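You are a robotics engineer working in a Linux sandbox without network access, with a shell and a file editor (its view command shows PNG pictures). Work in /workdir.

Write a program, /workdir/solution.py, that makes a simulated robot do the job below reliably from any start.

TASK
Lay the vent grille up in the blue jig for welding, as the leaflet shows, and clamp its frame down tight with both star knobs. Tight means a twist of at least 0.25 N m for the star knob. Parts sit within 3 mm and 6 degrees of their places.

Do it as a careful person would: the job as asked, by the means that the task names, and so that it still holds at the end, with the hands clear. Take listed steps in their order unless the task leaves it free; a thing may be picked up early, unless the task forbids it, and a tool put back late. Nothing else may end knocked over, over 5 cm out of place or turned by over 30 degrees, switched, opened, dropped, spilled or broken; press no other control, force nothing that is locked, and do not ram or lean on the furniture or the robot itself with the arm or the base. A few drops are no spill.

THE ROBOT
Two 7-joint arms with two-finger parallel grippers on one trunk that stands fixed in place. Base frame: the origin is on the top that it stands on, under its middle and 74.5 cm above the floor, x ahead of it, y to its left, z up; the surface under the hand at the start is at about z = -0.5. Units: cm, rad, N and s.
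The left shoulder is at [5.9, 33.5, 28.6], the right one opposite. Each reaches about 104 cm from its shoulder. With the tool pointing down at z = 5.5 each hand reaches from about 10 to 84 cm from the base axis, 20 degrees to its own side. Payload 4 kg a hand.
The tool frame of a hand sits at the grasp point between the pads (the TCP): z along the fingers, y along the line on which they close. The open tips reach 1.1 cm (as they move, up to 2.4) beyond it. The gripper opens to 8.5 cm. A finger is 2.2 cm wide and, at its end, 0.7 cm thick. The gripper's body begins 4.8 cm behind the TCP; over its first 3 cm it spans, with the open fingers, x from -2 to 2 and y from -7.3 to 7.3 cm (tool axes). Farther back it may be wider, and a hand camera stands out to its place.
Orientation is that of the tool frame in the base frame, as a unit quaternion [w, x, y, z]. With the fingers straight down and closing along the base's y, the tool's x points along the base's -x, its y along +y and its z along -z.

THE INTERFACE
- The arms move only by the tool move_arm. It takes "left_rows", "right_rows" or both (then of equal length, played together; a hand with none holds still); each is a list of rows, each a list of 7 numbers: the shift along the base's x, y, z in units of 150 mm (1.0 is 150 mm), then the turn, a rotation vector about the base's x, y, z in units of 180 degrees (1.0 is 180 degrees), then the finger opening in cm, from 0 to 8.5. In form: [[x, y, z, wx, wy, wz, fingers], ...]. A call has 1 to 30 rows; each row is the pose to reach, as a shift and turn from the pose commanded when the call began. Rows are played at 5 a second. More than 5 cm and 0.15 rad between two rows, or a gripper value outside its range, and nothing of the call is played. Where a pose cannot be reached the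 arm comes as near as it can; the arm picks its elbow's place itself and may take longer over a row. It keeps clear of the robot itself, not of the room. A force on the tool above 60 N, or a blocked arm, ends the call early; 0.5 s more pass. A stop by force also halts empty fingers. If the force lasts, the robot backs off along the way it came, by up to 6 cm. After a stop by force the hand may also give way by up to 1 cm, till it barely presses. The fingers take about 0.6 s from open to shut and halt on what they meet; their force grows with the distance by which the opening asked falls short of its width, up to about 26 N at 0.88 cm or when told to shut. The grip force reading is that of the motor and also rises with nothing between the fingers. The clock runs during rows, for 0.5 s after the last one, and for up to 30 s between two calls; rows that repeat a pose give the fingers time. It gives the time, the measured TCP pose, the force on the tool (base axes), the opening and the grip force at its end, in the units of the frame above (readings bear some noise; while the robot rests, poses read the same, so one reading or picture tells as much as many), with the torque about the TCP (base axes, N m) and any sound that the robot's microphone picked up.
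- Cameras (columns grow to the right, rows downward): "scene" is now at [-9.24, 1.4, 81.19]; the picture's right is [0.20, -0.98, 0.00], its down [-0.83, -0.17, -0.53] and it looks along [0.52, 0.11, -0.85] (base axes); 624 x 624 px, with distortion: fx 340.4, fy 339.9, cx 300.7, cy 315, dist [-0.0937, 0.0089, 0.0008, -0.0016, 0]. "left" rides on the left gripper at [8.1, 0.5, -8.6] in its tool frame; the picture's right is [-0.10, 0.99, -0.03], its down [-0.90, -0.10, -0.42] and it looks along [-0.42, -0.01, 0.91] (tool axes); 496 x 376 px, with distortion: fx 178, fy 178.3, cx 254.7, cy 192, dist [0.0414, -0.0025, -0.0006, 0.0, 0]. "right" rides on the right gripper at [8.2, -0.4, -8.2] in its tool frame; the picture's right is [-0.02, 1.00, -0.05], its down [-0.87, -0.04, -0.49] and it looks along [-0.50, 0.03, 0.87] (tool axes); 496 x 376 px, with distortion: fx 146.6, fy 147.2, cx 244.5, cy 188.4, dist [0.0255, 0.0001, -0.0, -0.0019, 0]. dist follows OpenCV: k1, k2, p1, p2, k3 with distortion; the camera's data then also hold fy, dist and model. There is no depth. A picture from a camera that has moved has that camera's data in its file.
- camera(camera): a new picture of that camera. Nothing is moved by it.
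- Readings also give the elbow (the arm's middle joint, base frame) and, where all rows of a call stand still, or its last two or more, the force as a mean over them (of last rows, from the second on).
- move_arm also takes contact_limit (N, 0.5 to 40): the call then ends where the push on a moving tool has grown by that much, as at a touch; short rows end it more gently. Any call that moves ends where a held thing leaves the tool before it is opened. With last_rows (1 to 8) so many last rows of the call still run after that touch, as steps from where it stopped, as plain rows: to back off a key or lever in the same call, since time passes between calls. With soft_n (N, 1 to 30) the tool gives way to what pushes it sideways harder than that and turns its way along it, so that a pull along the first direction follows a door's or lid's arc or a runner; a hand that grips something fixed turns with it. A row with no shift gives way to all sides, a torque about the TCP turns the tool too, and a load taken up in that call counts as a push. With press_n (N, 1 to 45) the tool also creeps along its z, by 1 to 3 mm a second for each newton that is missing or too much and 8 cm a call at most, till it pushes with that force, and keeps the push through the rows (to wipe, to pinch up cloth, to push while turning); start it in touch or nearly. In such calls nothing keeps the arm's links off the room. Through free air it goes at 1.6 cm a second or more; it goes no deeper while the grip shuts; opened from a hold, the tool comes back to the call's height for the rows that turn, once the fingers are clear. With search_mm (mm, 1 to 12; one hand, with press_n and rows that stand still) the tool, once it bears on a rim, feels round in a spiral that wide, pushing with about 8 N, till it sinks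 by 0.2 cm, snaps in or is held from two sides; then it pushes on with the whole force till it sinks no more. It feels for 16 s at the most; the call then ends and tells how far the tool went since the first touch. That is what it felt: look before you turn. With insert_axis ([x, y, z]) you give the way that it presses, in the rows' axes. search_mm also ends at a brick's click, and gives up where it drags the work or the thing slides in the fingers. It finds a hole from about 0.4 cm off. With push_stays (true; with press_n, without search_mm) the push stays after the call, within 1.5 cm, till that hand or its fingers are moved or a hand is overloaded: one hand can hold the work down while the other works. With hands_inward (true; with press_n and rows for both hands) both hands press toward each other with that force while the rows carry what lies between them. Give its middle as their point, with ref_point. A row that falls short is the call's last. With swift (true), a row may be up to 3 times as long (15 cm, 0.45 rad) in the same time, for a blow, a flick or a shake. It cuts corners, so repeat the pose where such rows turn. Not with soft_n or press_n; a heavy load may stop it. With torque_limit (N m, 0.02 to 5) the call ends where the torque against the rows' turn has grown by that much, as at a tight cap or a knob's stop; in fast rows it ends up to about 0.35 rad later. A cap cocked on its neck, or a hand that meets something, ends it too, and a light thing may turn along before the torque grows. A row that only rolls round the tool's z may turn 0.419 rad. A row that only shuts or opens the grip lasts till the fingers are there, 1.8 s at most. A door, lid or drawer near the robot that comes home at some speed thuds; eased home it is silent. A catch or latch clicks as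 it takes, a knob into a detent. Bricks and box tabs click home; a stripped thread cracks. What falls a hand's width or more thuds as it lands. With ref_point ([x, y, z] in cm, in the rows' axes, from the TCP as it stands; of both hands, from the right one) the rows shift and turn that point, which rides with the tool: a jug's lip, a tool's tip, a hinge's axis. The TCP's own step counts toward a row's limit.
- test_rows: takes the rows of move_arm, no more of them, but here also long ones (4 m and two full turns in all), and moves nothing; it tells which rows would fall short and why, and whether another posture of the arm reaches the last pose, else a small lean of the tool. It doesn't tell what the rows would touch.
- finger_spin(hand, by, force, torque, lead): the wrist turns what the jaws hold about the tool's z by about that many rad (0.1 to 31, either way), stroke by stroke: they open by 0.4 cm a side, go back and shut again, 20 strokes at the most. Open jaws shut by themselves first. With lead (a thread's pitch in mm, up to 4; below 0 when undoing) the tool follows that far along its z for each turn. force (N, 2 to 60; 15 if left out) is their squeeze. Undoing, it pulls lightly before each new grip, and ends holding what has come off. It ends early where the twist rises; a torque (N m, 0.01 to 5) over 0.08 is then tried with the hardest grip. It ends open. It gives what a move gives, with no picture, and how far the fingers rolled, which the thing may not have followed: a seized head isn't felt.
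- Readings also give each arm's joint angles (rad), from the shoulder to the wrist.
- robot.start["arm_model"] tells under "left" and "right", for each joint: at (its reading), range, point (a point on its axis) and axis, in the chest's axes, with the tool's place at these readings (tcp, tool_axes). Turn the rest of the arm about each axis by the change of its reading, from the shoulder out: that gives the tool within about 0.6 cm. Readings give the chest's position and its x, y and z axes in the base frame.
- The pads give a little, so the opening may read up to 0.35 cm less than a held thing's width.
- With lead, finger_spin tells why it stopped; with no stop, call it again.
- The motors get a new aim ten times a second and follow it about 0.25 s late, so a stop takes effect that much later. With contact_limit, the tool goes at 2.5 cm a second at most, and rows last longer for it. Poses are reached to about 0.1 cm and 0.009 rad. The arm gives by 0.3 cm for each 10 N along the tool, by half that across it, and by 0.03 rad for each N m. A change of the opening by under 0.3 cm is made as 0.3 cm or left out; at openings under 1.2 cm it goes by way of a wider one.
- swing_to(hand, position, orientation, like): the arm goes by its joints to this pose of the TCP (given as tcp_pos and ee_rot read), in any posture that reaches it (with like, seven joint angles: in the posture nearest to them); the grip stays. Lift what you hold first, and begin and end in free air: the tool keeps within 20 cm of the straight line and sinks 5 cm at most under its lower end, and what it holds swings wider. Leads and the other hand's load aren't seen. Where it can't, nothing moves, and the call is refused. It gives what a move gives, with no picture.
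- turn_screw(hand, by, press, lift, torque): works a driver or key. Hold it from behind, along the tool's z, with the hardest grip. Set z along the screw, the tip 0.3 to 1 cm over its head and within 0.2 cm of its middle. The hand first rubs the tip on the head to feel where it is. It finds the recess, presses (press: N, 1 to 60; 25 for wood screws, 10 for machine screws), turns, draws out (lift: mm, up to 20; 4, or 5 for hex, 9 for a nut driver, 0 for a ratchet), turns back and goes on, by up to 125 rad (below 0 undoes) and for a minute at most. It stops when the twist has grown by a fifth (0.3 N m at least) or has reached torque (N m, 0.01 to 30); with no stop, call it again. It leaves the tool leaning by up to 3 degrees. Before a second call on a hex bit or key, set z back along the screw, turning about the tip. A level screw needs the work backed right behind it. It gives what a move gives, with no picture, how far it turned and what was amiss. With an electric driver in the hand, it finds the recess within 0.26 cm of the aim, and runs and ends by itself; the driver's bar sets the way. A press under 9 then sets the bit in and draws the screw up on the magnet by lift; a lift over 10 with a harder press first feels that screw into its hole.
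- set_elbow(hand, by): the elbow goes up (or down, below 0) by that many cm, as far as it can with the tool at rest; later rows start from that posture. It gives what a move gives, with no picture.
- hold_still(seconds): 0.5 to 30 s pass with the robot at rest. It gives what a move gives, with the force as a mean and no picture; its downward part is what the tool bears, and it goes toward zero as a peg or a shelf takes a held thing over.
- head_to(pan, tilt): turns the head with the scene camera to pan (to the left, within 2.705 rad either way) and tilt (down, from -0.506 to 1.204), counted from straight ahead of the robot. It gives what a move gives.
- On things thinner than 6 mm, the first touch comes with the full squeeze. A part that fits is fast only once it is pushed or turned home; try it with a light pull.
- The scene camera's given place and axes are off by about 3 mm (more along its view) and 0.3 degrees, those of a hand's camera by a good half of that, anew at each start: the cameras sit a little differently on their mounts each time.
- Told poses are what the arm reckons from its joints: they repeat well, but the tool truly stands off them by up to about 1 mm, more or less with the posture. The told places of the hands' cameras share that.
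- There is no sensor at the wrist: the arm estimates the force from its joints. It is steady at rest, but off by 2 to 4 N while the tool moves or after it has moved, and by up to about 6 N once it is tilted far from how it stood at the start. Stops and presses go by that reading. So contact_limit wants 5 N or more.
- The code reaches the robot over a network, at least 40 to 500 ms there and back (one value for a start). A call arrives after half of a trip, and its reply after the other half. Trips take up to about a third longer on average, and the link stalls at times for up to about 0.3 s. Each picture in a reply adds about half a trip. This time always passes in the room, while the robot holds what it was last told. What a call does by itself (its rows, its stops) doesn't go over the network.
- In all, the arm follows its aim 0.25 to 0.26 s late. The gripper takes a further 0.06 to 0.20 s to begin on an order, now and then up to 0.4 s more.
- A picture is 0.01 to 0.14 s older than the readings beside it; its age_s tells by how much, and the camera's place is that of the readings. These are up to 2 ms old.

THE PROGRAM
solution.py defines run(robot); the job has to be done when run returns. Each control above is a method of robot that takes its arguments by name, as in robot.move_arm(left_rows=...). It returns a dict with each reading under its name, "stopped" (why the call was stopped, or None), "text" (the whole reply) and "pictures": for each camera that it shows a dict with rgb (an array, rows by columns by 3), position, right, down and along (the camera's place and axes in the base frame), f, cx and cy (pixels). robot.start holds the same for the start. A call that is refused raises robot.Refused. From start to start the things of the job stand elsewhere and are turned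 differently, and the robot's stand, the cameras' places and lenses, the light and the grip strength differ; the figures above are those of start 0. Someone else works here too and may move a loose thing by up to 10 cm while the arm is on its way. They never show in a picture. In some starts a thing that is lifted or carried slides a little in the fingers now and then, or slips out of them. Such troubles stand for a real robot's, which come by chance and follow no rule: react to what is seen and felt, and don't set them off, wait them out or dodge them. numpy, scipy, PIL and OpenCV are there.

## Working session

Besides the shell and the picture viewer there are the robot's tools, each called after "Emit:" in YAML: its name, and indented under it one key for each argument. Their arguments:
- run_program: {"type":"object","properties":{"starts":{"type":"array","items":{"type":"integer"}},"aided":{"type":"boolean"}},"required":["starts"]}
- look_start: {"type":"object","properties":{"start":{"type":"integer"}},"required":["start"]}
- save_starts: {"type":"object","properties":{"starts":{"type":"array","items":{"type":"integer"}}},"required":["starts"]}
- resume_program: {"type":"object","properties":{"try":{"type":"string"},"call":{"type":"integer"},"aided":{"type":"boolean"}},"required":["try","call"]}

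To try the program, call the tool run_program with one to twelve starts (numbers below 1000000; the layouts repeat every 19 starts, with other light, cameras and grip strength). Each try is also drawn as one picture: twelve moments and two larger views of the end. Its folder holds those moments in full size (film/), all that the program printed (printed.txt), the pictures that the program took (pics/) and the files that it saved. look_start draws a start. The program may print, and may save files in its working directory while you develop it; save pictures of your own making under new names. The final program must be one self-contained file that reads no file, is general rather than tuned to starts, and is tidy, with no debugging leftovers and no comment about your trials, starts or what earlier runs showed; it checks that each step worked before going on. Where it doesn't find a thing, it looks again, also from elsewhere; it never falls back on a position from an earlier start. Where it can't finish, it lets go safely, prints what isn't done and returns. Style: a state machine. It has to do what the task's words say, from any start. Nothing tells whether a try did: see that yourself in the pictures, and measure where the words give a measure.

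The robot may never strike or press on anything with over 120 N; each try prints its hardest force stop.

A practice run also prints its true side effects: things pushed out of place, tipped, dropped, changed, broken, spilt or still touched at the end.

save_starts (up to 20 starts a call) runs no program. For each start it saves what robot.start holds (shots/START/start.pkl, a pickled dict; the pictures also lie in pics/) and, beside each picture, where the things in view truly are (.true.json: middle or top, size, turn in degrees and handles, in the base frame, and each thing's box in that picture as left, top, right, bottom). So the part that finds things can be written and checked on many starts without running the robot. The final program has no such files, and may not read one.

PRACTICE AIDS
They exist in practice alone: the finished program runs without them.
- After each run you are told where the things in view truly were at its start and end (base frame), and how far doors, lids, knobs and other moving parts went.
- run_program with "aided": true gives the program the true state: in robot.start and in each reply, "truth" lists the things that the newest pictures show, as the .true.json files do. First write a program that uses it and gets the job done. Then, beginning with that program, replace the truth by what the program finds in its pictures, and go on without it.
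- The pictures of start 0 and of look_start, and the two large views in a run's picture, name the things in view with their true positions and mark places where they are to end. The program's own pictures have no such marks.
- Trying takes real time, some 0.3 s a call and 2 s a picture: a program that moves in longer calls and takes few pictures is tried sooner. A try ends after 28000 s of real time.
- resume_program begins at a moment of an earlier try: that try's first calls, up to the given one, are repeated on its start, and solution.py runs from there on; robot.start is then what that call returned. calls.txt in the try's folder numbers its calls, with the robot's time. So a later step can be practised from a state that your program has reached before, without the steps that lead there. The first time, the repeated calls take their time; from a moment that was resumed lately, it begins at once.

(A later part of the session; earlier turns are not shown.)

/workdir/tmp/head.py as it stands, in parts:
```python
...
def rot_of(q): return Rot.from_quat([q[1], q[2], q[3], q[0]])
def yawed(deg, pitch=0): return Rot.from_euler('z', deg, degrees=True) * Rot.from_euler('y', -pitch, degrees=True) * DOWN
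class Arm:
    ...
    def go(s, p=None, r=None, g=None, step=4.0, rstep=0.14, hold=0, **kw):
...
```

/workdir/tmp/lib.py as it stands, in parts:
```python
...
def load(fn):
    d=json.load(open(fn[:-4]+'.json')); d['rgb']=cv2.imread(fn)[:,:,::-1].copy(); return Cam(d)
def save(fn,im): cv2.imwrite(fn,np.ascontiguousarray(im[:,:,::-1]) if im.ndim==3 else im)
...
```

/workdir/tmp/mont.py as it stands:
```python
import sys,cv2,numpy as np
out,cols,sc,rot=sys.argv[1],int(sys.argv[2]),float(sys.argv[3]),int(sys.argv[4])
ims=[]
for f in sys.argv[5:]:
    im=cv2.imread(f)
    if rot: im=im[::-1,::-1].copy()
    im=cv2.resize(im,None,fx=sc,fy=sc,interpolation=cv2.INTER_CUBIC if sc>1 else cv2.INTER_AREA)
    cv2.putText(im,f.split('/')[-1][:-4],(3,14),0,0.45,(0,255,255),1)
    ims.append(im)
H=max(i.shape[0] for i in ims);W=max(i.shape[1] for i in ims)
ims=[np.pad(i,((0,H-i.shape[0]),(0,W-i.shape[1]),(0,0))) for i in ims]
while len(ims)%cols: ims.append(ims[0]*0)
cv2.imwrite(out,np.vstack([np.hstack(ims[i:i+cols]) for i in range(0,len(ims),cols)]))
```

View /workdir/tmp/o.png

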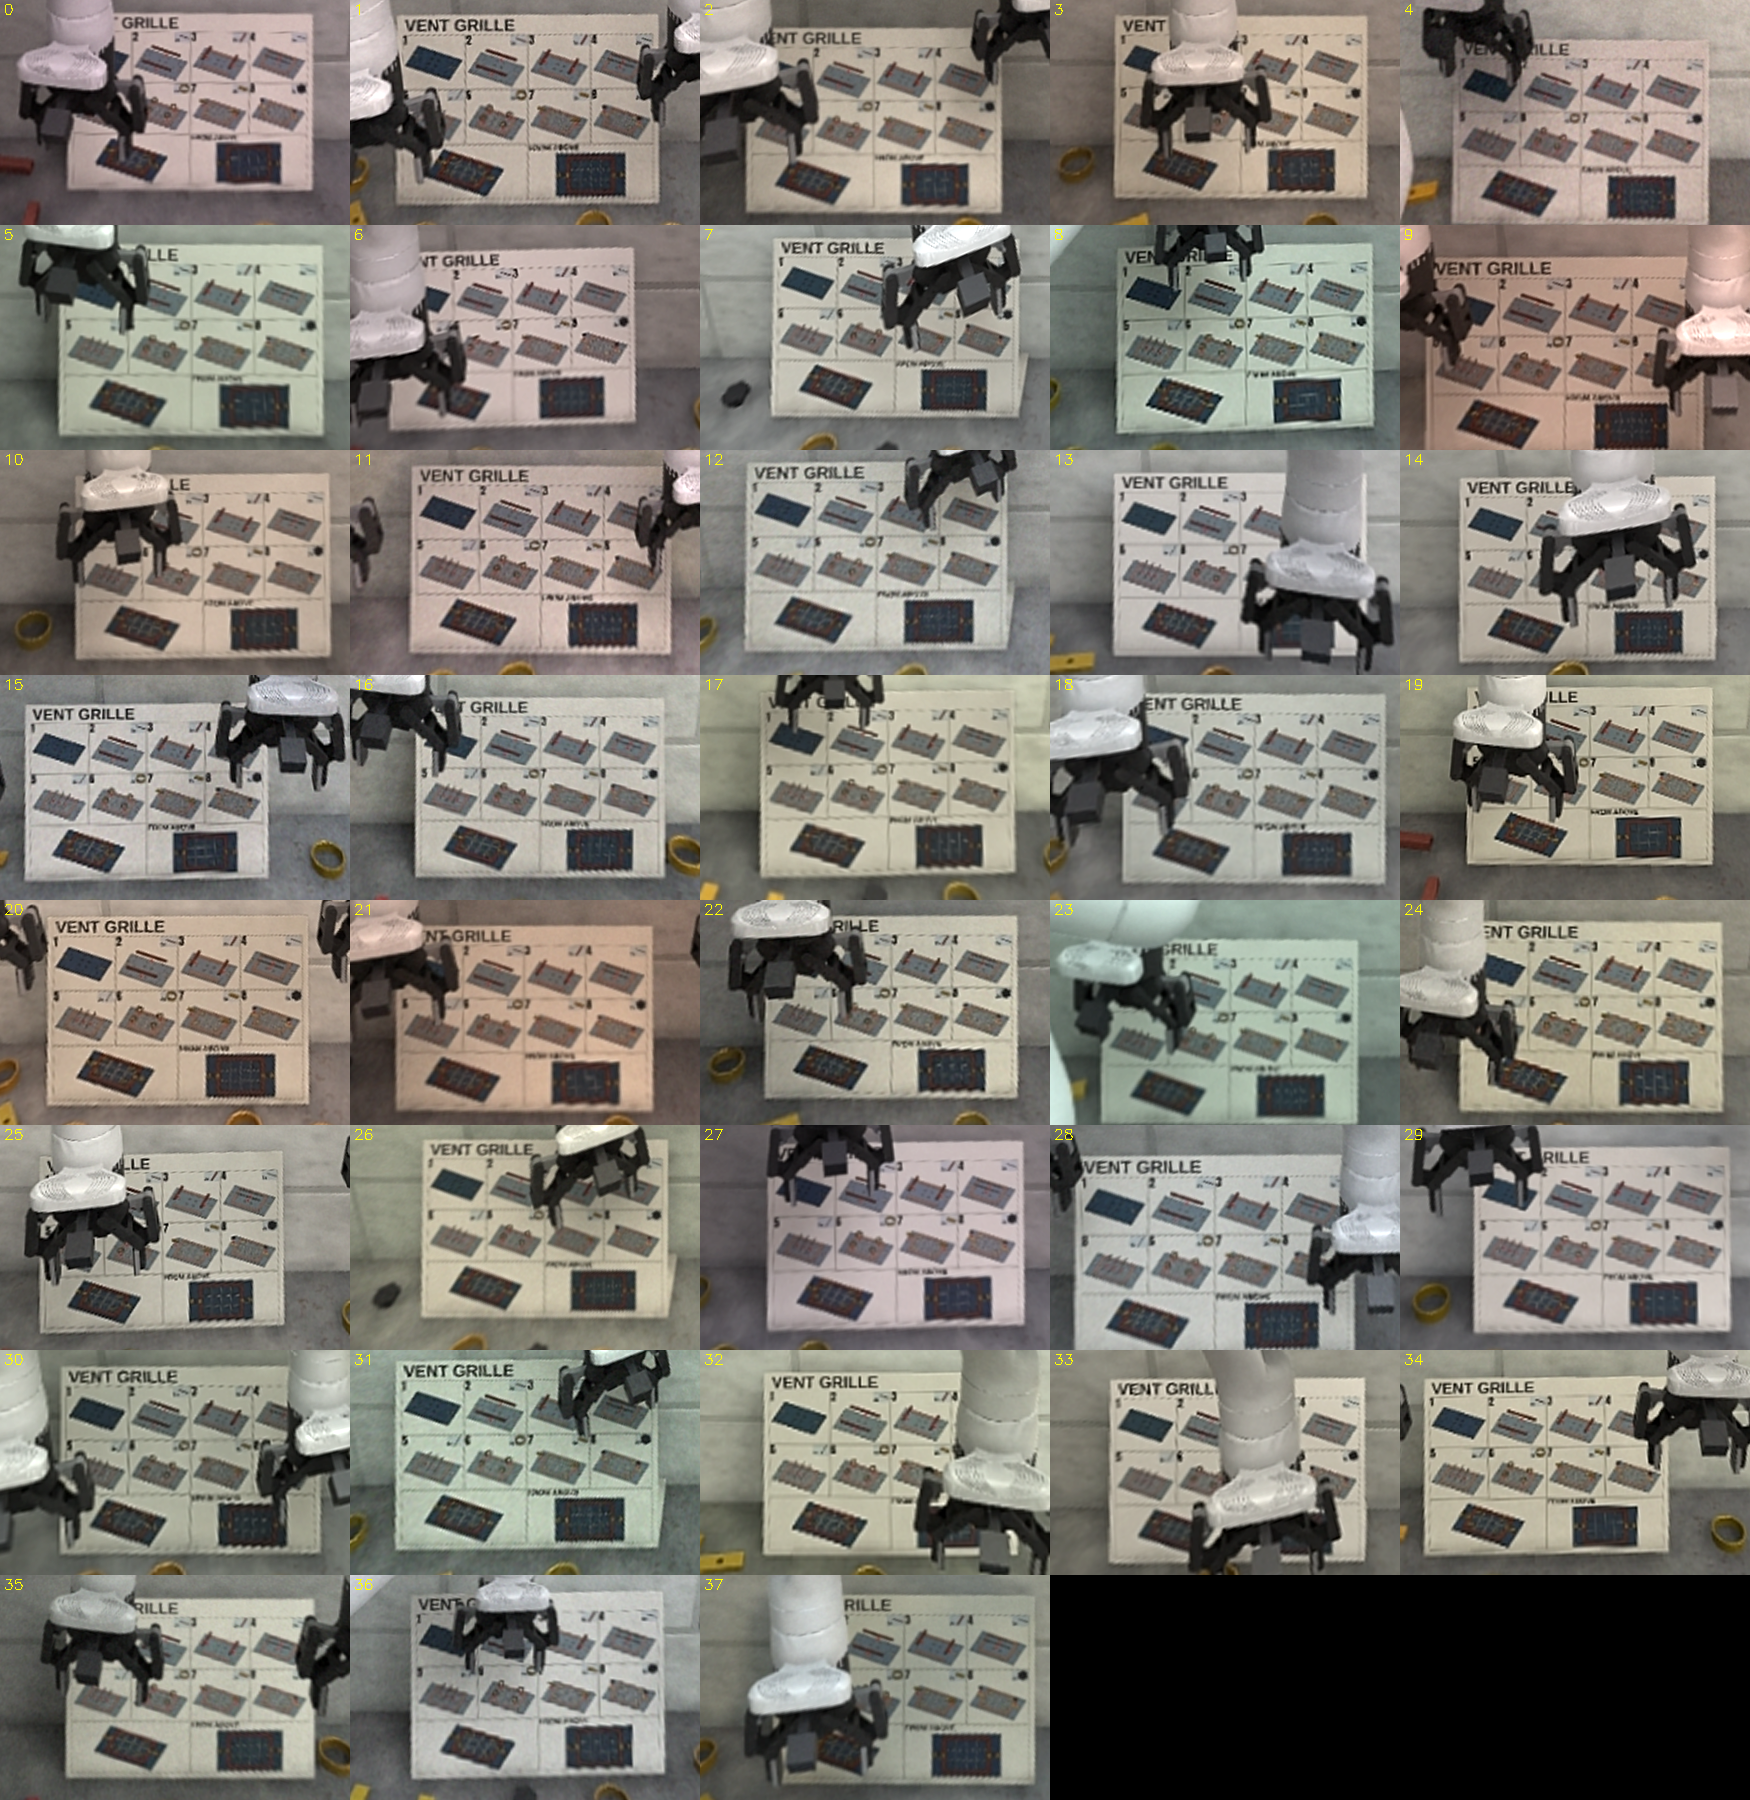

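```bash
cd /workdir/tmp; echo "    return x,y,a,w,h" >> lib.py; rm o.png; python3 a.py
```

```text
(no output)
```

View /workdir/tmp/o.png

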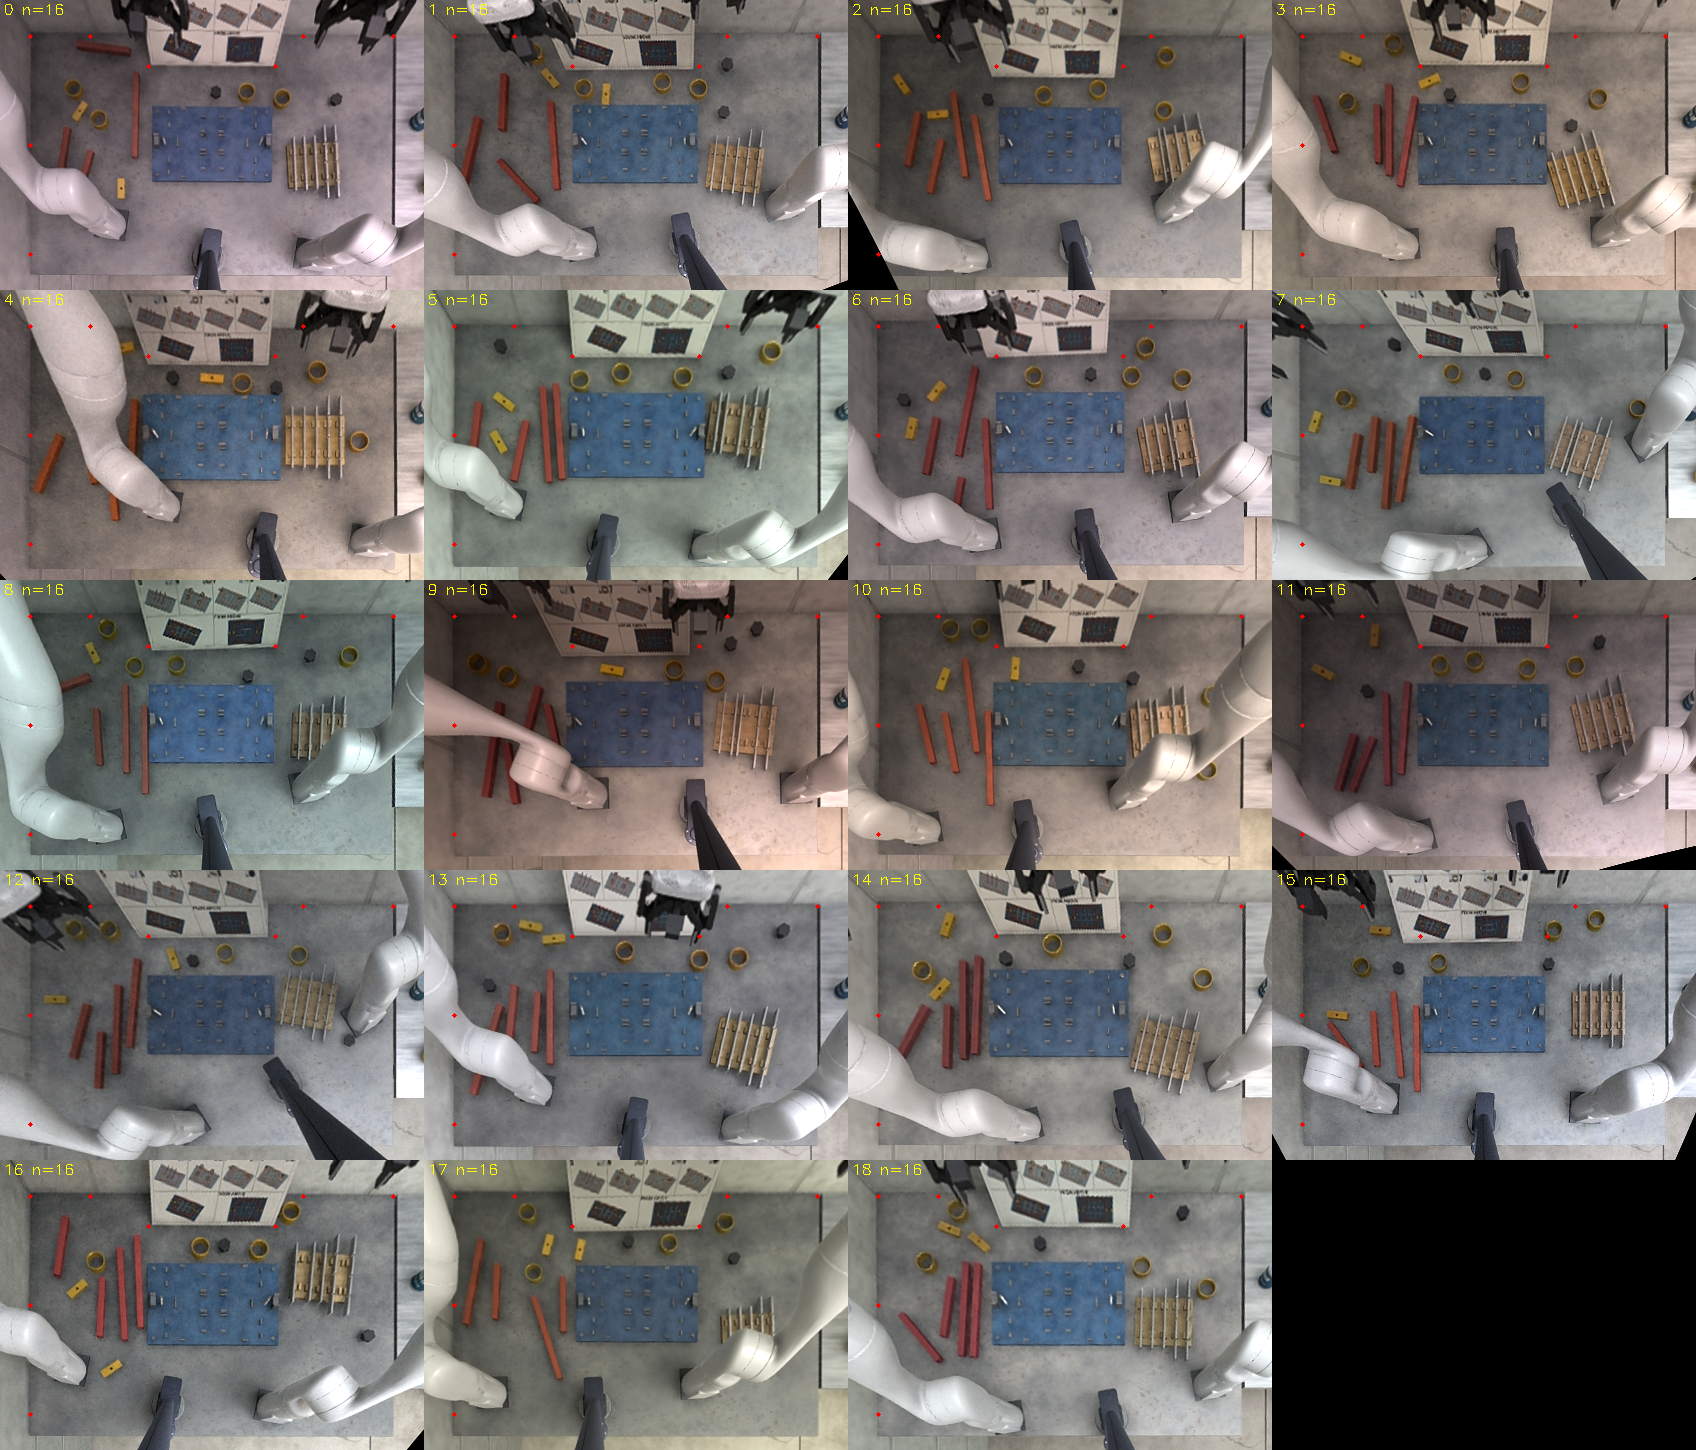

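```bash
cd /workdir; cat >> tmp/head.py <<'E'
    def swing(s, p, r, like=None):
        q = r.as_quat(); kw = {} if like is None else {'like': [float(v) for v in like]}
        res = s.robot.swing_to(hand=s.side, position=[float(v) for v in p], orientation=[float(q[3]), float(q[0]), float(q[1]), float(q[2])], **kw)
        s.p = np.array(p, float); s.r = r; s.last = res
        return res
    def say(s, tag=''):
        r = s.last; k = s.side
        print(tag, r['clock'], np.round(s.p, 2), r[k + '_tcp_pos'], np.round(np.degrees((rot_of(r[k + '_ee_rot']) * s.r.inv()).as_rotvec()), 2), r[k + '_joint angles'], r[k + '_wrist_force'], r[k + '_opening'])
def tool(cam_deg, pitch=0):
    """cam_deg: direction of camera from the TCP; pitch>0 leans the wrist toward the camera side"""
    return yawed(cam_deg + 180, pitch)
E
cat tmp/head.py > solution.py; cat >> solution.py <<'E'
def run(robot):
    L, R = Arm(robot, 'left'), Arm(robot, 'right')
    r = L.go([35, 50, 30]); L.say()
    a = -11.3
    Z = Rot.from_euler('z', a, degrees=True)
    J = np.array([34.9, 9.1, 0])
    def at(x, y, z): return J + Z.apply([x, y, z])
    def pic(): R.say(); robot.camera(camera='right')
    r = R.swing([35, -5, 22], tool(130), like=[0.77, 0.3, 0, 1.7, 0, 1.1, 1.5]); print(r['text'])
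    robot.camera(camera='scene')
    for c in (180, 90, 0, -90):
        d = Rot.from_euler('z', c, degrees=True).apply([-5, 0, 0])
        R.go(at(d[0], d[1], 17), tool(a + c)); pic()
    R.go(at(0, -9, 6), tool(a - 90, 0)); pic()
    R.go(at(0, -0, 7), tool(a - 90, 30)); pic()
    R.go(at(-6, 4, 5.5), tool(a - 90, 35)); pic()
    R.go(at(-9, -9, 9), tool(a - 90, 35)); 
    R.go(at(-9, -9, 5.5), tool(a - 90, 35)); pic()
    R.go(at(-6, -9, 12), tool(a, 0))
    R.go(at(0, -20, 10), tool(a + 90, 0)); pic()
    R.go(at(0, -22, 9), tool(a + 90, 35)); pic()
    R.go(at(0, -18, 12), tool(a + 170, 0)); 
    R.go(at(4, -18, 8), tool(a + 170, 0)); pic()
    R.go(at(4, -18, 8), tool(a + 170, 20)); pic()
    R.go(at(5, 18, 12), tool(a + 180, 0)); 
    R.go(at(5, 18, 8), tool(a + 180, 0)); pic()
    R.go(at(3, 18, 7), tool(a + 180, 40)); pic()
    R.go(at(0, 0, 15), tool(a + 90, 0)); 
    R.go([22, -20, 14], tool(72, 25)); pic()
    R.go([22, -20, 8], tool(72, 45)); pic()
    R.go([22, -20, 14], tool(72, 25));
    R.go([24, -20, 14], tool(-18, 25)); pic()
    R.go([22, -20, 8], tool(-18, 45)); pic()
    R.go([40, -22, 14], tool(70, 0))
    R.go([39, -25, 6], tool(70, 0)); pic()
    R.go([39, -25, 6], tool(70, 35)); pic()
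    R.go([42, -35, 14], tool(70, 0))
    for g in (8.5, 6.5, 4, 2, 0):
        R.go([42, -35, 3.5], g=g, hold=3); pic()
        r = R.go([42, -35, 0], step=0.12, contact_limit=6); R.say('touch')
        r = robot.hold_still(seconds=0.6); R.last = r; R.say('rest')
        R.go([42, -35, 3.5]); R.say('up')
    print(r['text'])
    print(robot.test_rows(right_rows=[[-1, 0, 0, 0, 0, 0, 3], [-2, 0, 0, 0, 0, 0, 3]]))
    print(robot.test_rows(right_rows=[[0, 0, 0, 0, 0, 0.5, 3], [0, 0, 0, 0, 0, 1, 3]]))
    print(robot.test_rows(right_rows=[[0, 0, 1, 0, 0, 0, 3]]))
E
```

```text
(no output)
```

Emit:
run_program:
  starts: [1]
  aided: true

```text
start 1: the program ran to its end; ended at 111 s after 79 calls; force stops 0; side effects: none; picture: runs/005_start1/film.png
truly, at the start (base frame, cm): long frame tube middle [39.3, 35.4, 0.9], turned -7.0 degrees; short frame tube middle [30.4, 48.9, 0.9], turned -148.0 degrees; long notched bar middle [19.6, -24.1, 2.0], turned 162.0 degrees; clamp bar middle [52.7, 15.6, 0.4], turned -16.0 degrees; long frame tube middle [40.3, 63.5, 0.9], turned 156.0 degrees; short frame tube middle [56.5, 48.8, 0.9], turned 166.0 degrees; long notched bar middle [18.5, -27.4, 2.0], turned 162.0 degrees; clamp bar middle [61.5, 32.4, 0.4], turned 28.0 degrees; short notched bar middle [22.9, -14.1, 2.0], turned 162.0 degrees; short notched bar middle [21.8, -17.4, 2.0], turned 162.0 degrees; short notched bar middle [20.7, -20.7, 2.0], turned 162.0 degrees; gilt ring middle [69.8, 35.7, 0.9], turned 179.0 degrees; gilt ring middle [55.4, 22.0, 0.9], turned 116.0 degrees; gilt ring middle [52.2, -3.2, 0.9], turned 35.0 degrees; gilt ring middle [48.0, -14.3, 0.9], turned 8.0 degrees; star knob middle [53.6, -24.7, 1.1],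 turned -59.0 degrees
truly, at the end (base frame, cm): long frame tube middle [39.3, 35.4, 0.9], turned -7.0 degrees; short frame tube middle [30.4, 48.9, 0.9], turned -148.0 degrees; long notched bar middle [19.6, -24.1, 2.0], turned 162.0 degrees; clamp bar middle [52.7, 15.6, 0.4], turned -16.0 degrees; long frame tube middle [40.3, 63.5, 0.9], turned 156.0 degrees; short frame tube middle [56.5, 48.8, 0.9], turned 166.0 degrees; long notched bar middle [18.5, -27.4, 2.0], turned 162.0 degrees; clamp bar middle [61.5, 32.4, 0.4], turned 28.0 degrees; short notched bar middle [22.9, -14.1, 2.0], turned 162.0 degrees; short notched bar middle [21.8, -17.4, 2.0], turned 162.0 degrees; short notched bar middle [20.7, -20.7, 2.0], turned 162.0 degrees; gilt ring middle [69.8, 35.7, 0.9], turned 179.0 degrees; gilt ring middle [55.4, 22.0, 0.9], turned 116.0 degrees; gilt ring middle [52.2, -3.2, 0.9], turned 35.0 degrees; gilt ring middle [48.0, -14.3, 0.9], turned 8.0 degrees; star knob middle [53.6, -24.7, 1.1], turned -59.0 degrees
ng', 'centre': [48.0, -14.3, 0.9], 'size': [5.5, 5.5, 1.9], 'yaw': 8.0, 'tilt': 0, 'foot_top_z': [-0.1, 1.8]}, {'name': 'star knob', 'centre': [53.6, -24.7, 1.1], 'size': [3.9, 3.5, 2.4], 'yaw': -59.0, 'tilt': 0, 'foot_top_z': [-0.1, 2.3]}], 'pictures': {}}
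{'stopped': None, 'text': 'every row is in reach', 'every row is in reach': '', 'truth': [{'name': 'long frame tube', 'centre': [39.3, 35.4, 0.9], 'size': [28.3, 1.9, 1.9], 'yaw': -7.0, 'tilt': 0, 'foot_top_z': [-0.1, 1.8]}, {'name': 'short frame tube', 'centre': [30.4, 48.9, 0.9], 'size': [18.0, 1.9, 1.9], 'yaw': -148.0, 'tilt': 0, 'foot_top_z': [-0.1, 1.8]}, {'name': 'long notched bar', 'centre': [19.6, -24.1, 2.0], 'size': [24.2, 0.5, 1.9], 'yaw': 162.0, 'tilt': 0, 'foot_top_z': [1.1, 3.0]}, {'name': 'clamp bar', 'centre': [52.7, 15.6, 0.4], 'size': [6.8, 2.3, 1.0], 'yaw': -16.0, 'tilt': 0, 'foot_top_z': [-0.1, 0.9]}, {'name': 'long frame tube', 'centre': [40.3, 63.5, 0.9], 'size': [28.3, 1.9, 1.9], 'yaw': 156.0, 'tilt': 0, 'foot_top_z': [-0.1, 1.8]}, {'name': 'short frame tube', 'centre': [56.5, 48.8, 0.9], 'size': [18.0, 1.9, 1.9], 'yaw': 166.0, 'tilt': 0, 'foot_top_z': [-0.1, 1.8]}, {'name': 'long notched bar', 'centre': [18.5, -27.4, 2.0], 'size': [24.2, 0.5, 1.9], 'yaw': 162.0, 'tilt': 0, 'foot_top_z': [1.1, 3.0]}, {'name': 'clamp bar', 'centre': [61.5, 32.4, 0.4], 'size': [6.8, 2.3, 1.0], 'yaw': 28.0, 'tilt': 0, 'foot_top_z': [-0.1, 0.9]}, {'name': 'short notched bar', 'centre': [22.9, -14.1, 2.0], 'size': [18.0, 0.5, 1.9], 'yaw': 162.0, 'tilt': 0, 'foot_top_z': [1.1, 3.0]}, {'name': 'short notched bar', 'centre': [21.8, -17.4, 2.0], 'size': [18.0, 0.5, 1.9], 'yaw': 162.0, 'tilt': 0, 'foot_top_z': [1.1, 3.0]}, {'name': 'short notched bar', 'centre': [20.7, -20.7, 2.0], 'size': [18.0, 0.5, 1.9], 'yaw': 162.0, 'tilt': 0, 'foot_top_z': [1.1, 3.0]}, {'name': 'gilt ring', 'centre': [69.8, 35.7, 0.9], 'size': [5.5, 5.5, 1.9], 'yaw': 179.0, 'tilt': 0, 'foot_top_z': [-0.1, 1.8]}, {'name': 'gilt ring', 'centre': [55.4, 22.0, 0.9], 'size': [5.5, 5.5, 1.9], 'yaw': 116.0, 'tilt':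 0, 'foot_top_z': [-0.1, 1.8]}, {'name': 'gilt ring', 'centre': [52.2, -3.2, 0.9], 'size': [5.5, 5.5, 1.9], 'yaw': 35.0, 'tilt': 0, 'foot_top_z': [-0.1, 1.8]}, {'name': 'gilt ring', 'centre': [48.0, -14.3, 0.9], 'size': [5.5, 5.5, 1.9], 'yaw': 8.0, 'tilt': 0, 'foot_top_z': [-0.1, 1.8]}, {'name': 'star knob', 'centre': [53.6, -24.7, 1.1], 'size': [3.9, 3.5, 2.4], 'yaw': -59.0, 'tilt': 0, 'foot_top_z': [-0.1, 2.3]}], 'pictures': {}}
```

```bash
cd /workdir; cut -c1-330 runs/005_start1/printed.txt | grep -v '^left_\|^chest\|^head\|^right_'; python3 tmp/mont.py tmp/o.png 4 0.95 1 $(ls runs/005_start1/pics/*right.png | sed -n 2,21p)
```

```text
 3.5 [35. 50. 30.] [35.05, 49.93, 29.98] [0. 0. 0.] [-1.607, 0.513, -1.597, 1.766, 0.522, 1.414, 3.058] [0.7, -1.7, 0.5] 8.52
clock: 7.2
 9.1 [39.8   8.12 17.  ] [39.76, 8.09, 16.97] [-0.01 -0.11  0.05] [0.761, 0.656, -0.208, 1.398, 0.143, 1.101, 1.951] [-3.8, -1.0, 0.6] 8.52
 12.2 [33.92  4.2  17.  ] [33.93, 4.23, 17.01] [-0.   -0.   -0.31] [1.059, 0.506, 0.199, 1.66, -0.115, 0.988, 0.548] [-0.9, -1.1, 1.4] 8.52
 15.4 [30.   10.08 17.  ] [29.97, 10.08, 16.99] [-0.13 -0.1  -0.18] [1.424, 0.604, 0.585, 1.569, -0.361, 1.079, -0.951] [-1.5, -1.8, 0.5] 8.52
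 18.6 [35.88 14.   17.  ] [35.87, 13.98, 16.97] [-0.09 -0.07 -0.15] [1.475, 0.841, 0.953, 1.321, -0.677, 1.312, -2.293] [-2.2, 0.4, 0.4] 8.52
 20.5 [33.14  0.27  6.  ] [33.13, 0.23, 6.06] [ 0.07 -0.09  0.02] [1.452, 0.773, 0.873, 1.923, -0.805, 0.836, -1.908] [-1.6, -0.2, 0.5] 8.52
 22.3 [34.9  9.1  7. ] [34.95, 9.11, 7.02] [-0.05 -0.16  0.  ] [1.121, 0.658, 0.442, 2.112, -1.695, 0.529, -1.011] [-1.4, 0.4, 0.8] 8.52
 23.6 [29.8 14.2  5.5] [29.83, 14.2, 5.48] [-0.03 -0.21 -0.17] [1.344, 0.744, 0.52, 2.169, -2.11, 0.616, -0.792] [-1.8, 0.6, 1.0] 8.52
 29.2 [24.31  2.04  5.5 ] [24.43, 2.14, 7.85] [-0.18  0.33  0.34] [0.506, 0.604, -0.476, 2.532, -3.053, 0.473, 0.45] [-0.9, 0.9, 1.7] 8.52
 35.3 [ 30.98 -10.51  10.  ] [31.12, -10.32, 12.41] [0.57 0.02 0.18] [-0.152, 0.974, -1.531, 2.107, -2.082, -1.239, 2.66] [-2.6, 0.1, 1.3] 8.52
 37.1 [ 30.59 -12.47   9.  ] [30.72, -12.28, 11.44] [ 0.33 -0.16  0.36] [0.297, 1.086, -1.19, 1.719, -2.286, -1.721, 2.73] [-2.0, -1.4, 0.7] 8.52
 40.1 [35.3  -9.33  8.  ] [31.29, -10.25, 12.63] [-14.58  -8.56 -35.46] [0.187, 1.428, -1.859, 1.951, -1.937, -2.046, 3.061] [-2.7, -0.6, -0.6] 8.52
 41.4 [35.3  -9.33  8.  ] [31.23, -10.26, 12.62] [ -2.86 -12.92 -37.1 ] [0.386, 1.194, -1.52, 2.025, -1.932, -1.925, 2.873] [-2.2, -2.7, -1.3] 8.52
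 43.8 [43.33 25.77  8.  ] [32.78, -2.83, 9.47] [-13.36 -26.39 -44.81] [0.468, 1.281, -1.461, 1.803, -1.81, -1.906, 3.056] [-3.3, -0.7, -0.6] 8.52
 45.5 [41.37 26.16  7.  ] [30.95, -2.46, 8.43] [ 16.89 -32.48 -39.14] [1.063, 1.197, -0.777, 1.826, -1.845, -1.874, 2.555] [-1.7, -2.2, -1.7] 8.52
 50.9 [ 22. -20.  14.] [14.69, -41.49, 15.72] [-23.95  -2.16 -42.68] [-0.389, 0.585, -0.965, 2.454, -2.543, -1.285, 2.424] [-0.2, 0.3, -1.4] 8.52
 52.3 [ 22. -20.   8.] [14.73, -41.5, 9.66] [-29.07 -15.27 -36.48] [0.04, 1.065, -0.632, 2.358, -2.424, -1.302, 1.997] [-2.2, -1.6, 1.4] 8.52
 56.7 [ 24. -20.  14.] [16.74, -41.48, 15.71] [ -2.31  24.26 -42.79] [-1.121, 0.592, -0.572, 2.121, -2.985, -1.299, 2.396] [-2.1, 1.9, 3.2] 8.52
 58.1 [ 22. -20.   8.] [14.7, -41.5, 9.7] [-15.2   28.51 -36.82] [-0.977, 0.984, -0.428, 2.007, -2.901, -1.363, 2.248] [0.4, 2.1, 5.0] 8.52
 62.8 [ 39. -25.   6.] [31.66, -46.44, 7.67] [-17.56  16.42 -42.56] [-0.944, 0.976, -1.175, 2.053, -2.164, -1.379, 2.817] [-0.8, 0.7, 1.5] 8.52
 64.6 [ 39. -25.   6.] [31.73, -46.43, 7.68] [-26.48  -8.11 -40.47] [-0.403, 1.105, -0.84, 1.922, -2.159, -1.684, 2.409] [-1.2, -1.2, -0.1] 8.52
 68.3 [ 42.  -35.    3.5] [34.72, -56.47, 5.21] [-17.72  16.45 -42.55] [-1.134, 1.257, -1.346, 1.859, -1.901, -1.679, 2.965] [-1.6, -0.1, 1.2] 8.52
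touch 75.1 [ 42. -35.   0.] [34.69, -56.48, 1.7] [-17.72  16.45 -42.55] [-1.122, 1.319, -1.297, 1.868, -1.834, -1.644, 2.939] [-0.9, -0.8, 1.1] 8.52
rest 76.3 [ 42. -35.   0.] [34.7, -56.49, 1.71] [-17.72  16.45 -42.55] [-1.122, 1.319, -1.297, 1.868, -1.834, -1.644, 2.939] [-0.7, -0.7, 1.1] 8.52
up 77.1 [ 42.  -35.    3.5] [34.73, -56.46, 5.27] [-17.75  16.28 -42.56] [-1.136, 1.26, -1.351, 1.861, -1.899, -1.682, 2.964] [0.1, 0.8, -0.3] 8.52
 78.9 [ 42.  -35.    3.5] [34.74, -56.44, 5.25] [-17.81  16.38 -42.55] [-1.134, 1.26, -1.351, 1.859, -1.899, -1.682, 2.964] [0.2, 0.8, -0.4] 6.53
STOP stopped in row 30 (right hand): the force on the tool changed by as much as was asked; the commanded pose now lies on the row's line, as far along as the tool got
touch 85.9 [ 34.72 -56.5    1.96] [34.72, -56.5, 1.96] [0. 0. 0.] [-1.122, 1.307, -1.293, 1.869, -1.843, -1.635, 2.943] [0.3, 0.1, 1.7] 6.53
rest 87.1 [ 34.72 -56.5    1.96] [34.72, -56.5, 1.96] [0. 0. 0.] [-1.122, 1.307, -1.293, 1.869, -1.843, -1.635, 2.943] [0.3, 0.0, 1.7] 6.53
up 89.7 [ 42.  -35.    3.5] [42.03, -35.05, 3.51] [0. 0. 0.] [-0.595, 1.311, -1.323, 1.742, -2.033, -1.627, 2.553] [-0.7, 0.9, 1.3] 6.53
 92.0 [ 42.  -35.    3.5] [41.96, -34.93, 3.49] [0. 0. 0.] [-0.592, 1.311, -1.323, 1.742, -2.033, -1.627, 2.552] [-0.8, 0.0, 1.5] 4.01
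STOP stopped in row 12 (right hand): the force on the tool changed by as much as was asked; the commanded pose now lies on the row's line, as far along as the tool got
touch 95.3 [ 41.96 -34.96   2.38] [41.96, -34.96, 2.38] [0. 0. 0.] [-0.59, 1.326, -1.306, 1.745, -2.018, -1.609, 2.548] [-0.8, 1.0, 2.5] 4.01
rest 96.5 [ 41.96 -34.96   2.38] [41.96, -34.96, 2.38] [0. 0. 0.] [-0.59, 1.326, -1.306, 1.745, -2.018, -1.609, 2.548] [-0.9, 0.9, 2.6] 4.01
up 97.3 [ 42.  -35.    3.5] [42.08, -35.02, 3.51] [ 0.01 -0.14 -0.13] [-0.593, 1.306, -1.318, 1.74, -2.037, -1.621, 2.557] [-1.0, 1.1, 0.8] 4.03
 98.9 [ 42.  -35.    3.5] [42.08, -35.02, 3.49] [ 0.03 -0.11  0.01] [-0.593, 1.307, -1.318, 1.74, -2.035, -1.621, 2.557] [-0.9, 1.0, 0.9] 2.04
STOP stopped in row 12 (right hand): the force on the tool changed by as much as was asked; the commanded pose now lies on the row's line, as far along as the tool got
touch 102.0 [ 41.98 -35.03   2.55] [41.98, -35.03, 2.55] [0. 0. 0.] [-0.592, 1.319, -1.304, 1.744, -2.021, -1.607, 2.553] [-1.7, 0.0, 1.9] 1.99
rest 103.2 [ 41.98 -35.03   2.55] [41.99, -35.03, 2.55] [0. 0. 0.] [-0.592, 1.319, -1.304, 1.744, -2.021, -1.607, 2.553] [-1.6, -0.2, 1.8] 1.99
up 104.0 [ 42.  -35.    3.5] [42.02, -34.97, 3.49] [-0.02 -0.03 -0.14] [-0.592, 1.304, -1.312, 1.742, -2.039, -1.616, 2.557] [-1.6, -0.5, -0.2] 2.04
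 105.6 [ 42.  -35.    3.5] [42.02, -34.99, 3.49] [-0.02 -0.03 -0.14] [-0.592, 1.304, -1.312, 1.742, -2.039, -1.616, 2.557] [-1.6, -0.4, -0.1] 0.0
STOP stopped in row 11 (right hand): the force on the tool changed by as much as was asked; the commanded pose now lies on the row's line, as far along as the tool got
touch 108.7 [ 42.04 -34.99   2.51] [42.04, -34.99, 2.51] [0. 0. 0.] [-0.588, 1.316, -1.299, 1.744, -2.025, -1.602, 2.555] [-2.5, 0.8, 2.3] 0.0
rest 109.9 [ 42.04 -34.99   2.51] [42.05, -35.0, 2.51] [0. 0. 0.] [-0.588, 1.316, -1.299, 1.744, -2.025, -1.602, 2.555] [-2.3, 0.7, 2.0] 0.0
up 110.7 [ 42.  -35.    3.5] [41.99, -34.99, 3.55] [ 0.01 -0.14 -0.13] [-0.592, 1.299, -1.309, 1.744, -2.042, -1.611, 2.559] [-1.4, 0.7, -0.1] 0.0
clock: 109.9
{'stopped': None, 'text': 'right hand would fall short: row 2 (row 2: joint 4 at its end (1 is at the shoulder); short by 5.8 cm and 0.0 rad; no clear posture reaches the last pose from here)', 'right hand would fall short': 'row 2 (row 2: joint 4 at its end (1 is at the shoulder); short by 5.8 cm and 0.0 rad; no clear posture r
{'stopped': None, 'text': 'right hand would fall short: row 1, 2 (row 1: joint 6, 7 at its end (1 is at the shoulder); short by 0.1 cm and 0.576 rad; another posture of the arm reaches the last pose)', 'right hand would fall short': 'row 1, 2 (row 1: joint 6, 7 at its end (1 is at the shoulder); short by 0.1 cm and 0.576 rad; an
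{'stopped': None, 'text': 'every row is in reach', 'every row is in reach': '', 'truth': [{'name': 'long frame tube', 'centre': [39.3, 35.4, 0.9], 'size': [28.3, 1.9, 1.9], 'yaw': -7.0, 'tilt': 0, 'foot_top_z': [-0.1, 1.8]}, {'name': 'short frame tube', 'centre': [30.4, 48.9, 0.9], 'size': [18.0, 1.9, 1.9], 'yaw': -148.0, 'tilt'
```

View /workdir/tmp/o.png

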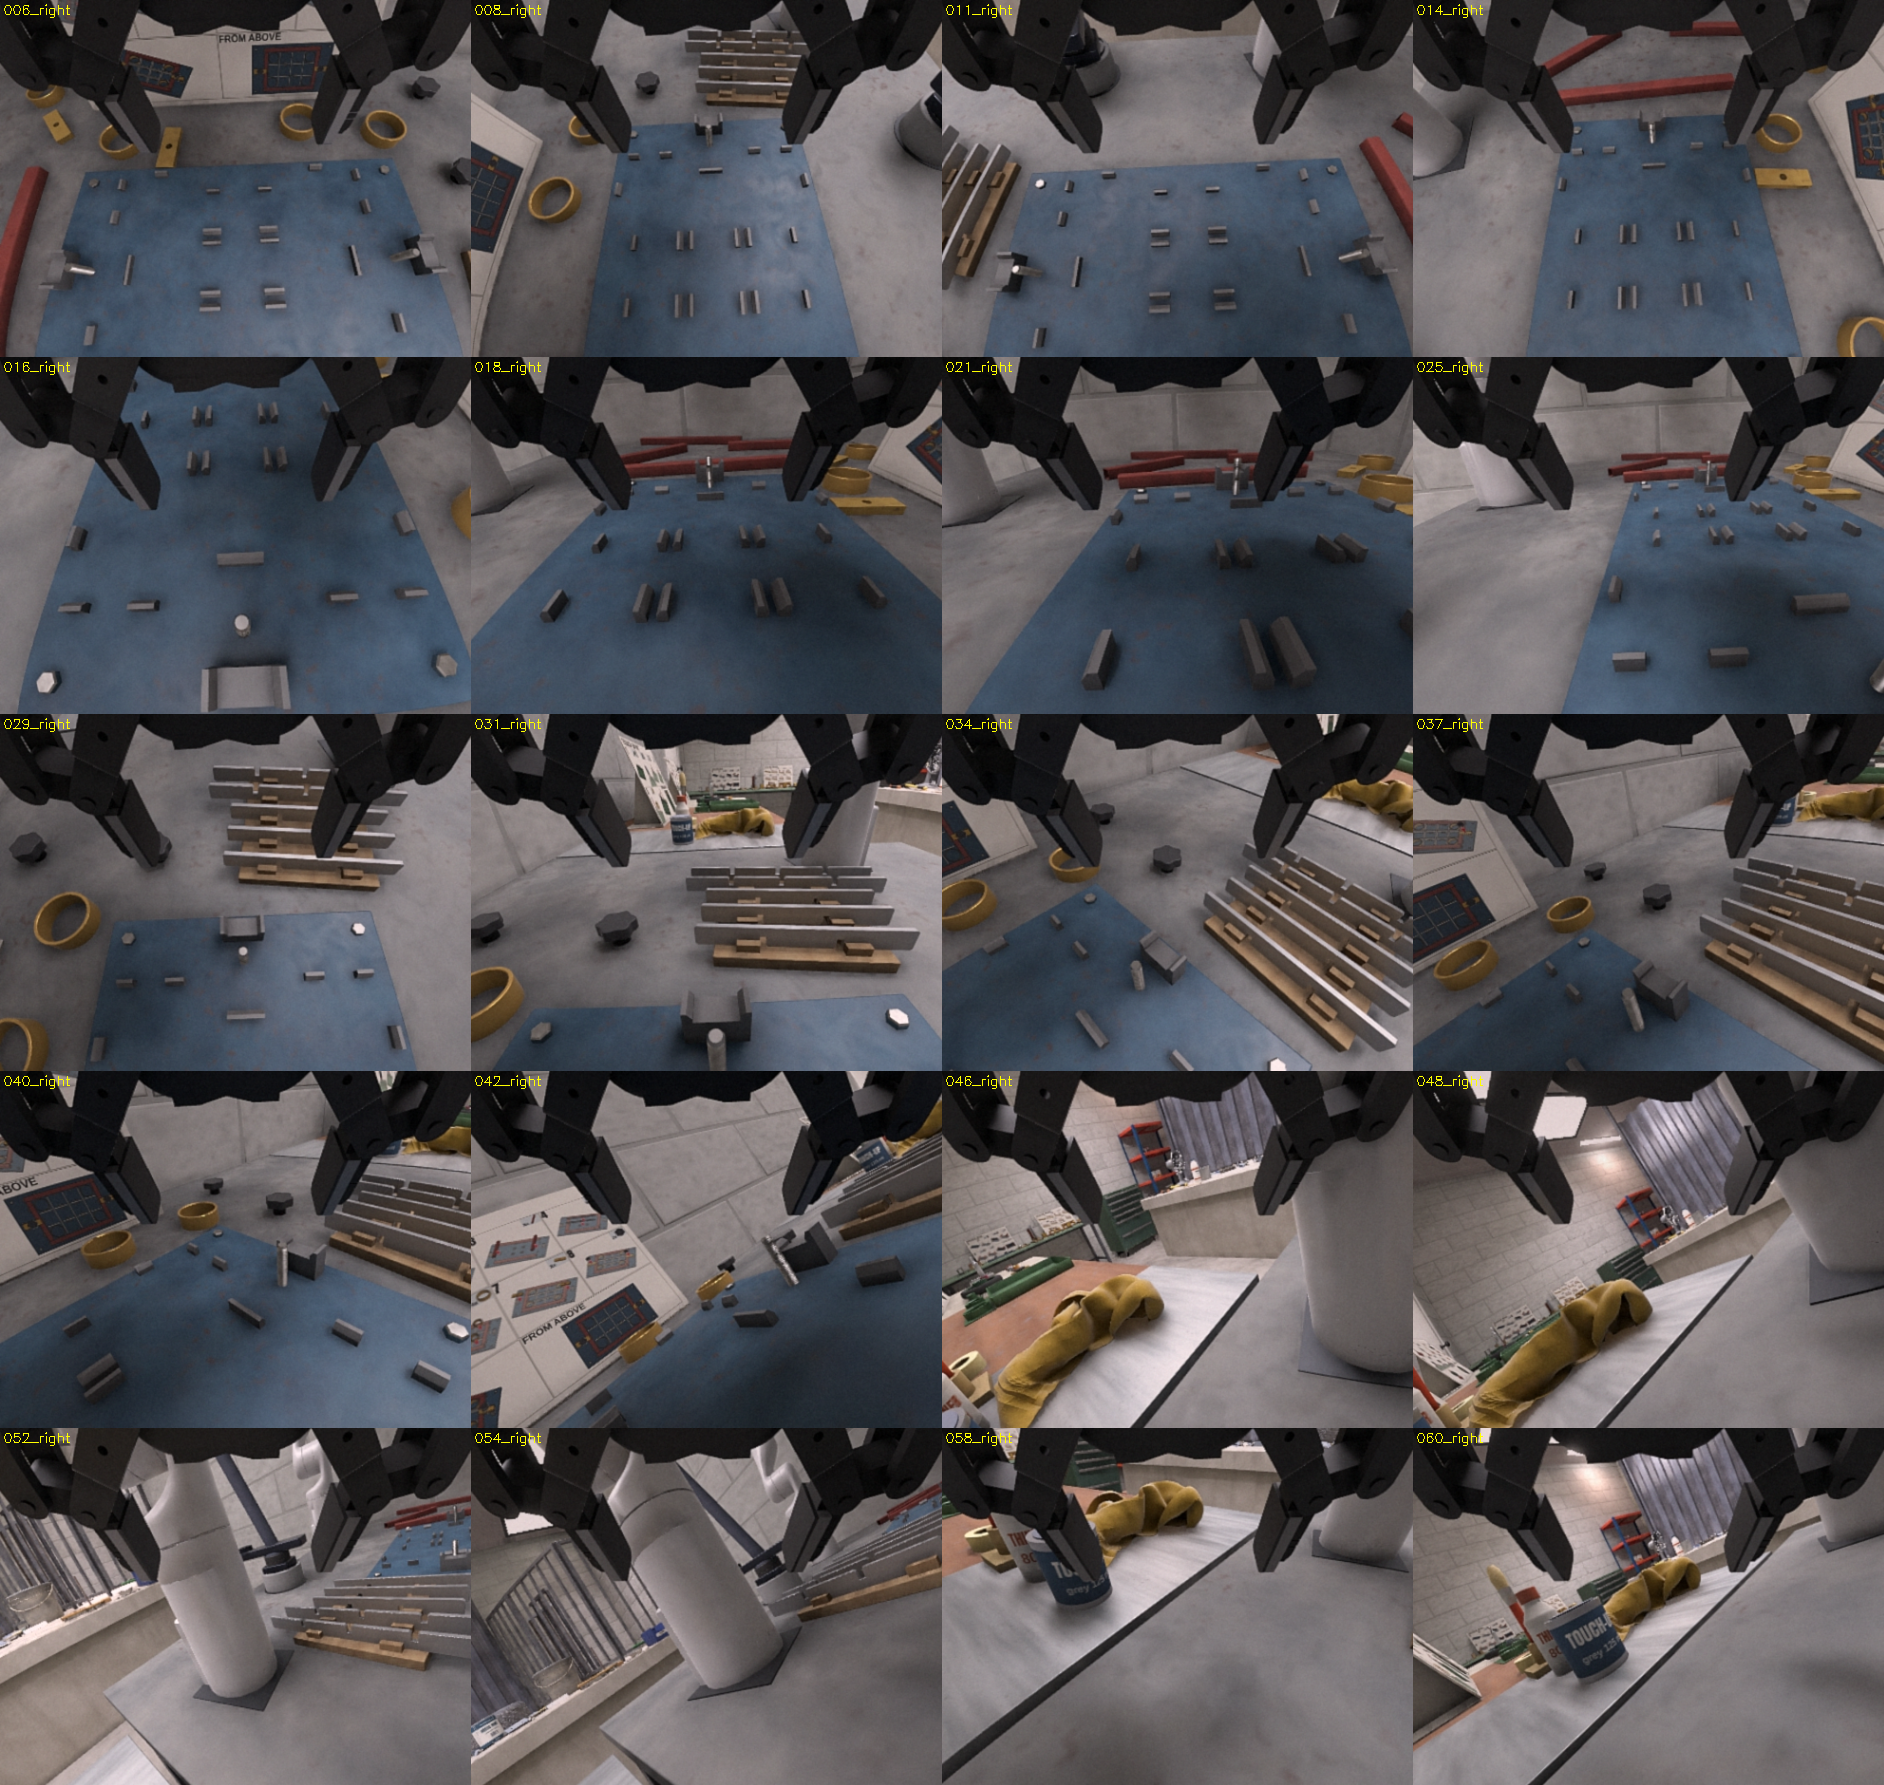

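```bash
cd /workdir/tmp; grep -m1 '^right_joint' ../runs/005_start1/printed.txt; cat > a.py <<'E'
from lib import *
P='../runs/005_start1/pics/'
def crop(fn,x,y,w,h,k):
    im=load(fn).rgb[::-1,::-1][y:y+h,x:x+w]
    return cv2.resize(np.clip(im*1.7,0,255).astype(np.uint8),None,fx=k,fy=k,interpolation=cv2.INTER_CUBIC)
a=np.hstack([crop(P+'021_right.png',130,260,300,110,5),crop(P+'040_right.png',280,160,70,110,5)])
b=np.hstack([crop(P+'029_right.png',205,40,230,150,5),crop(P+'031_right.png',190,226,140,150,5)])
c=np.hstack([crop(P+'037_right.png',296,130,200,130,5),crop(P+'031_right.png',0,170,170,130,5)])
save('o.png',np.vstack([a,b,c]))
E
python3 a.py
```

```text
right_joint angles: [0.74, 0.316, -0.037, 1.777, 0.019, 1.047, 1.489]
```

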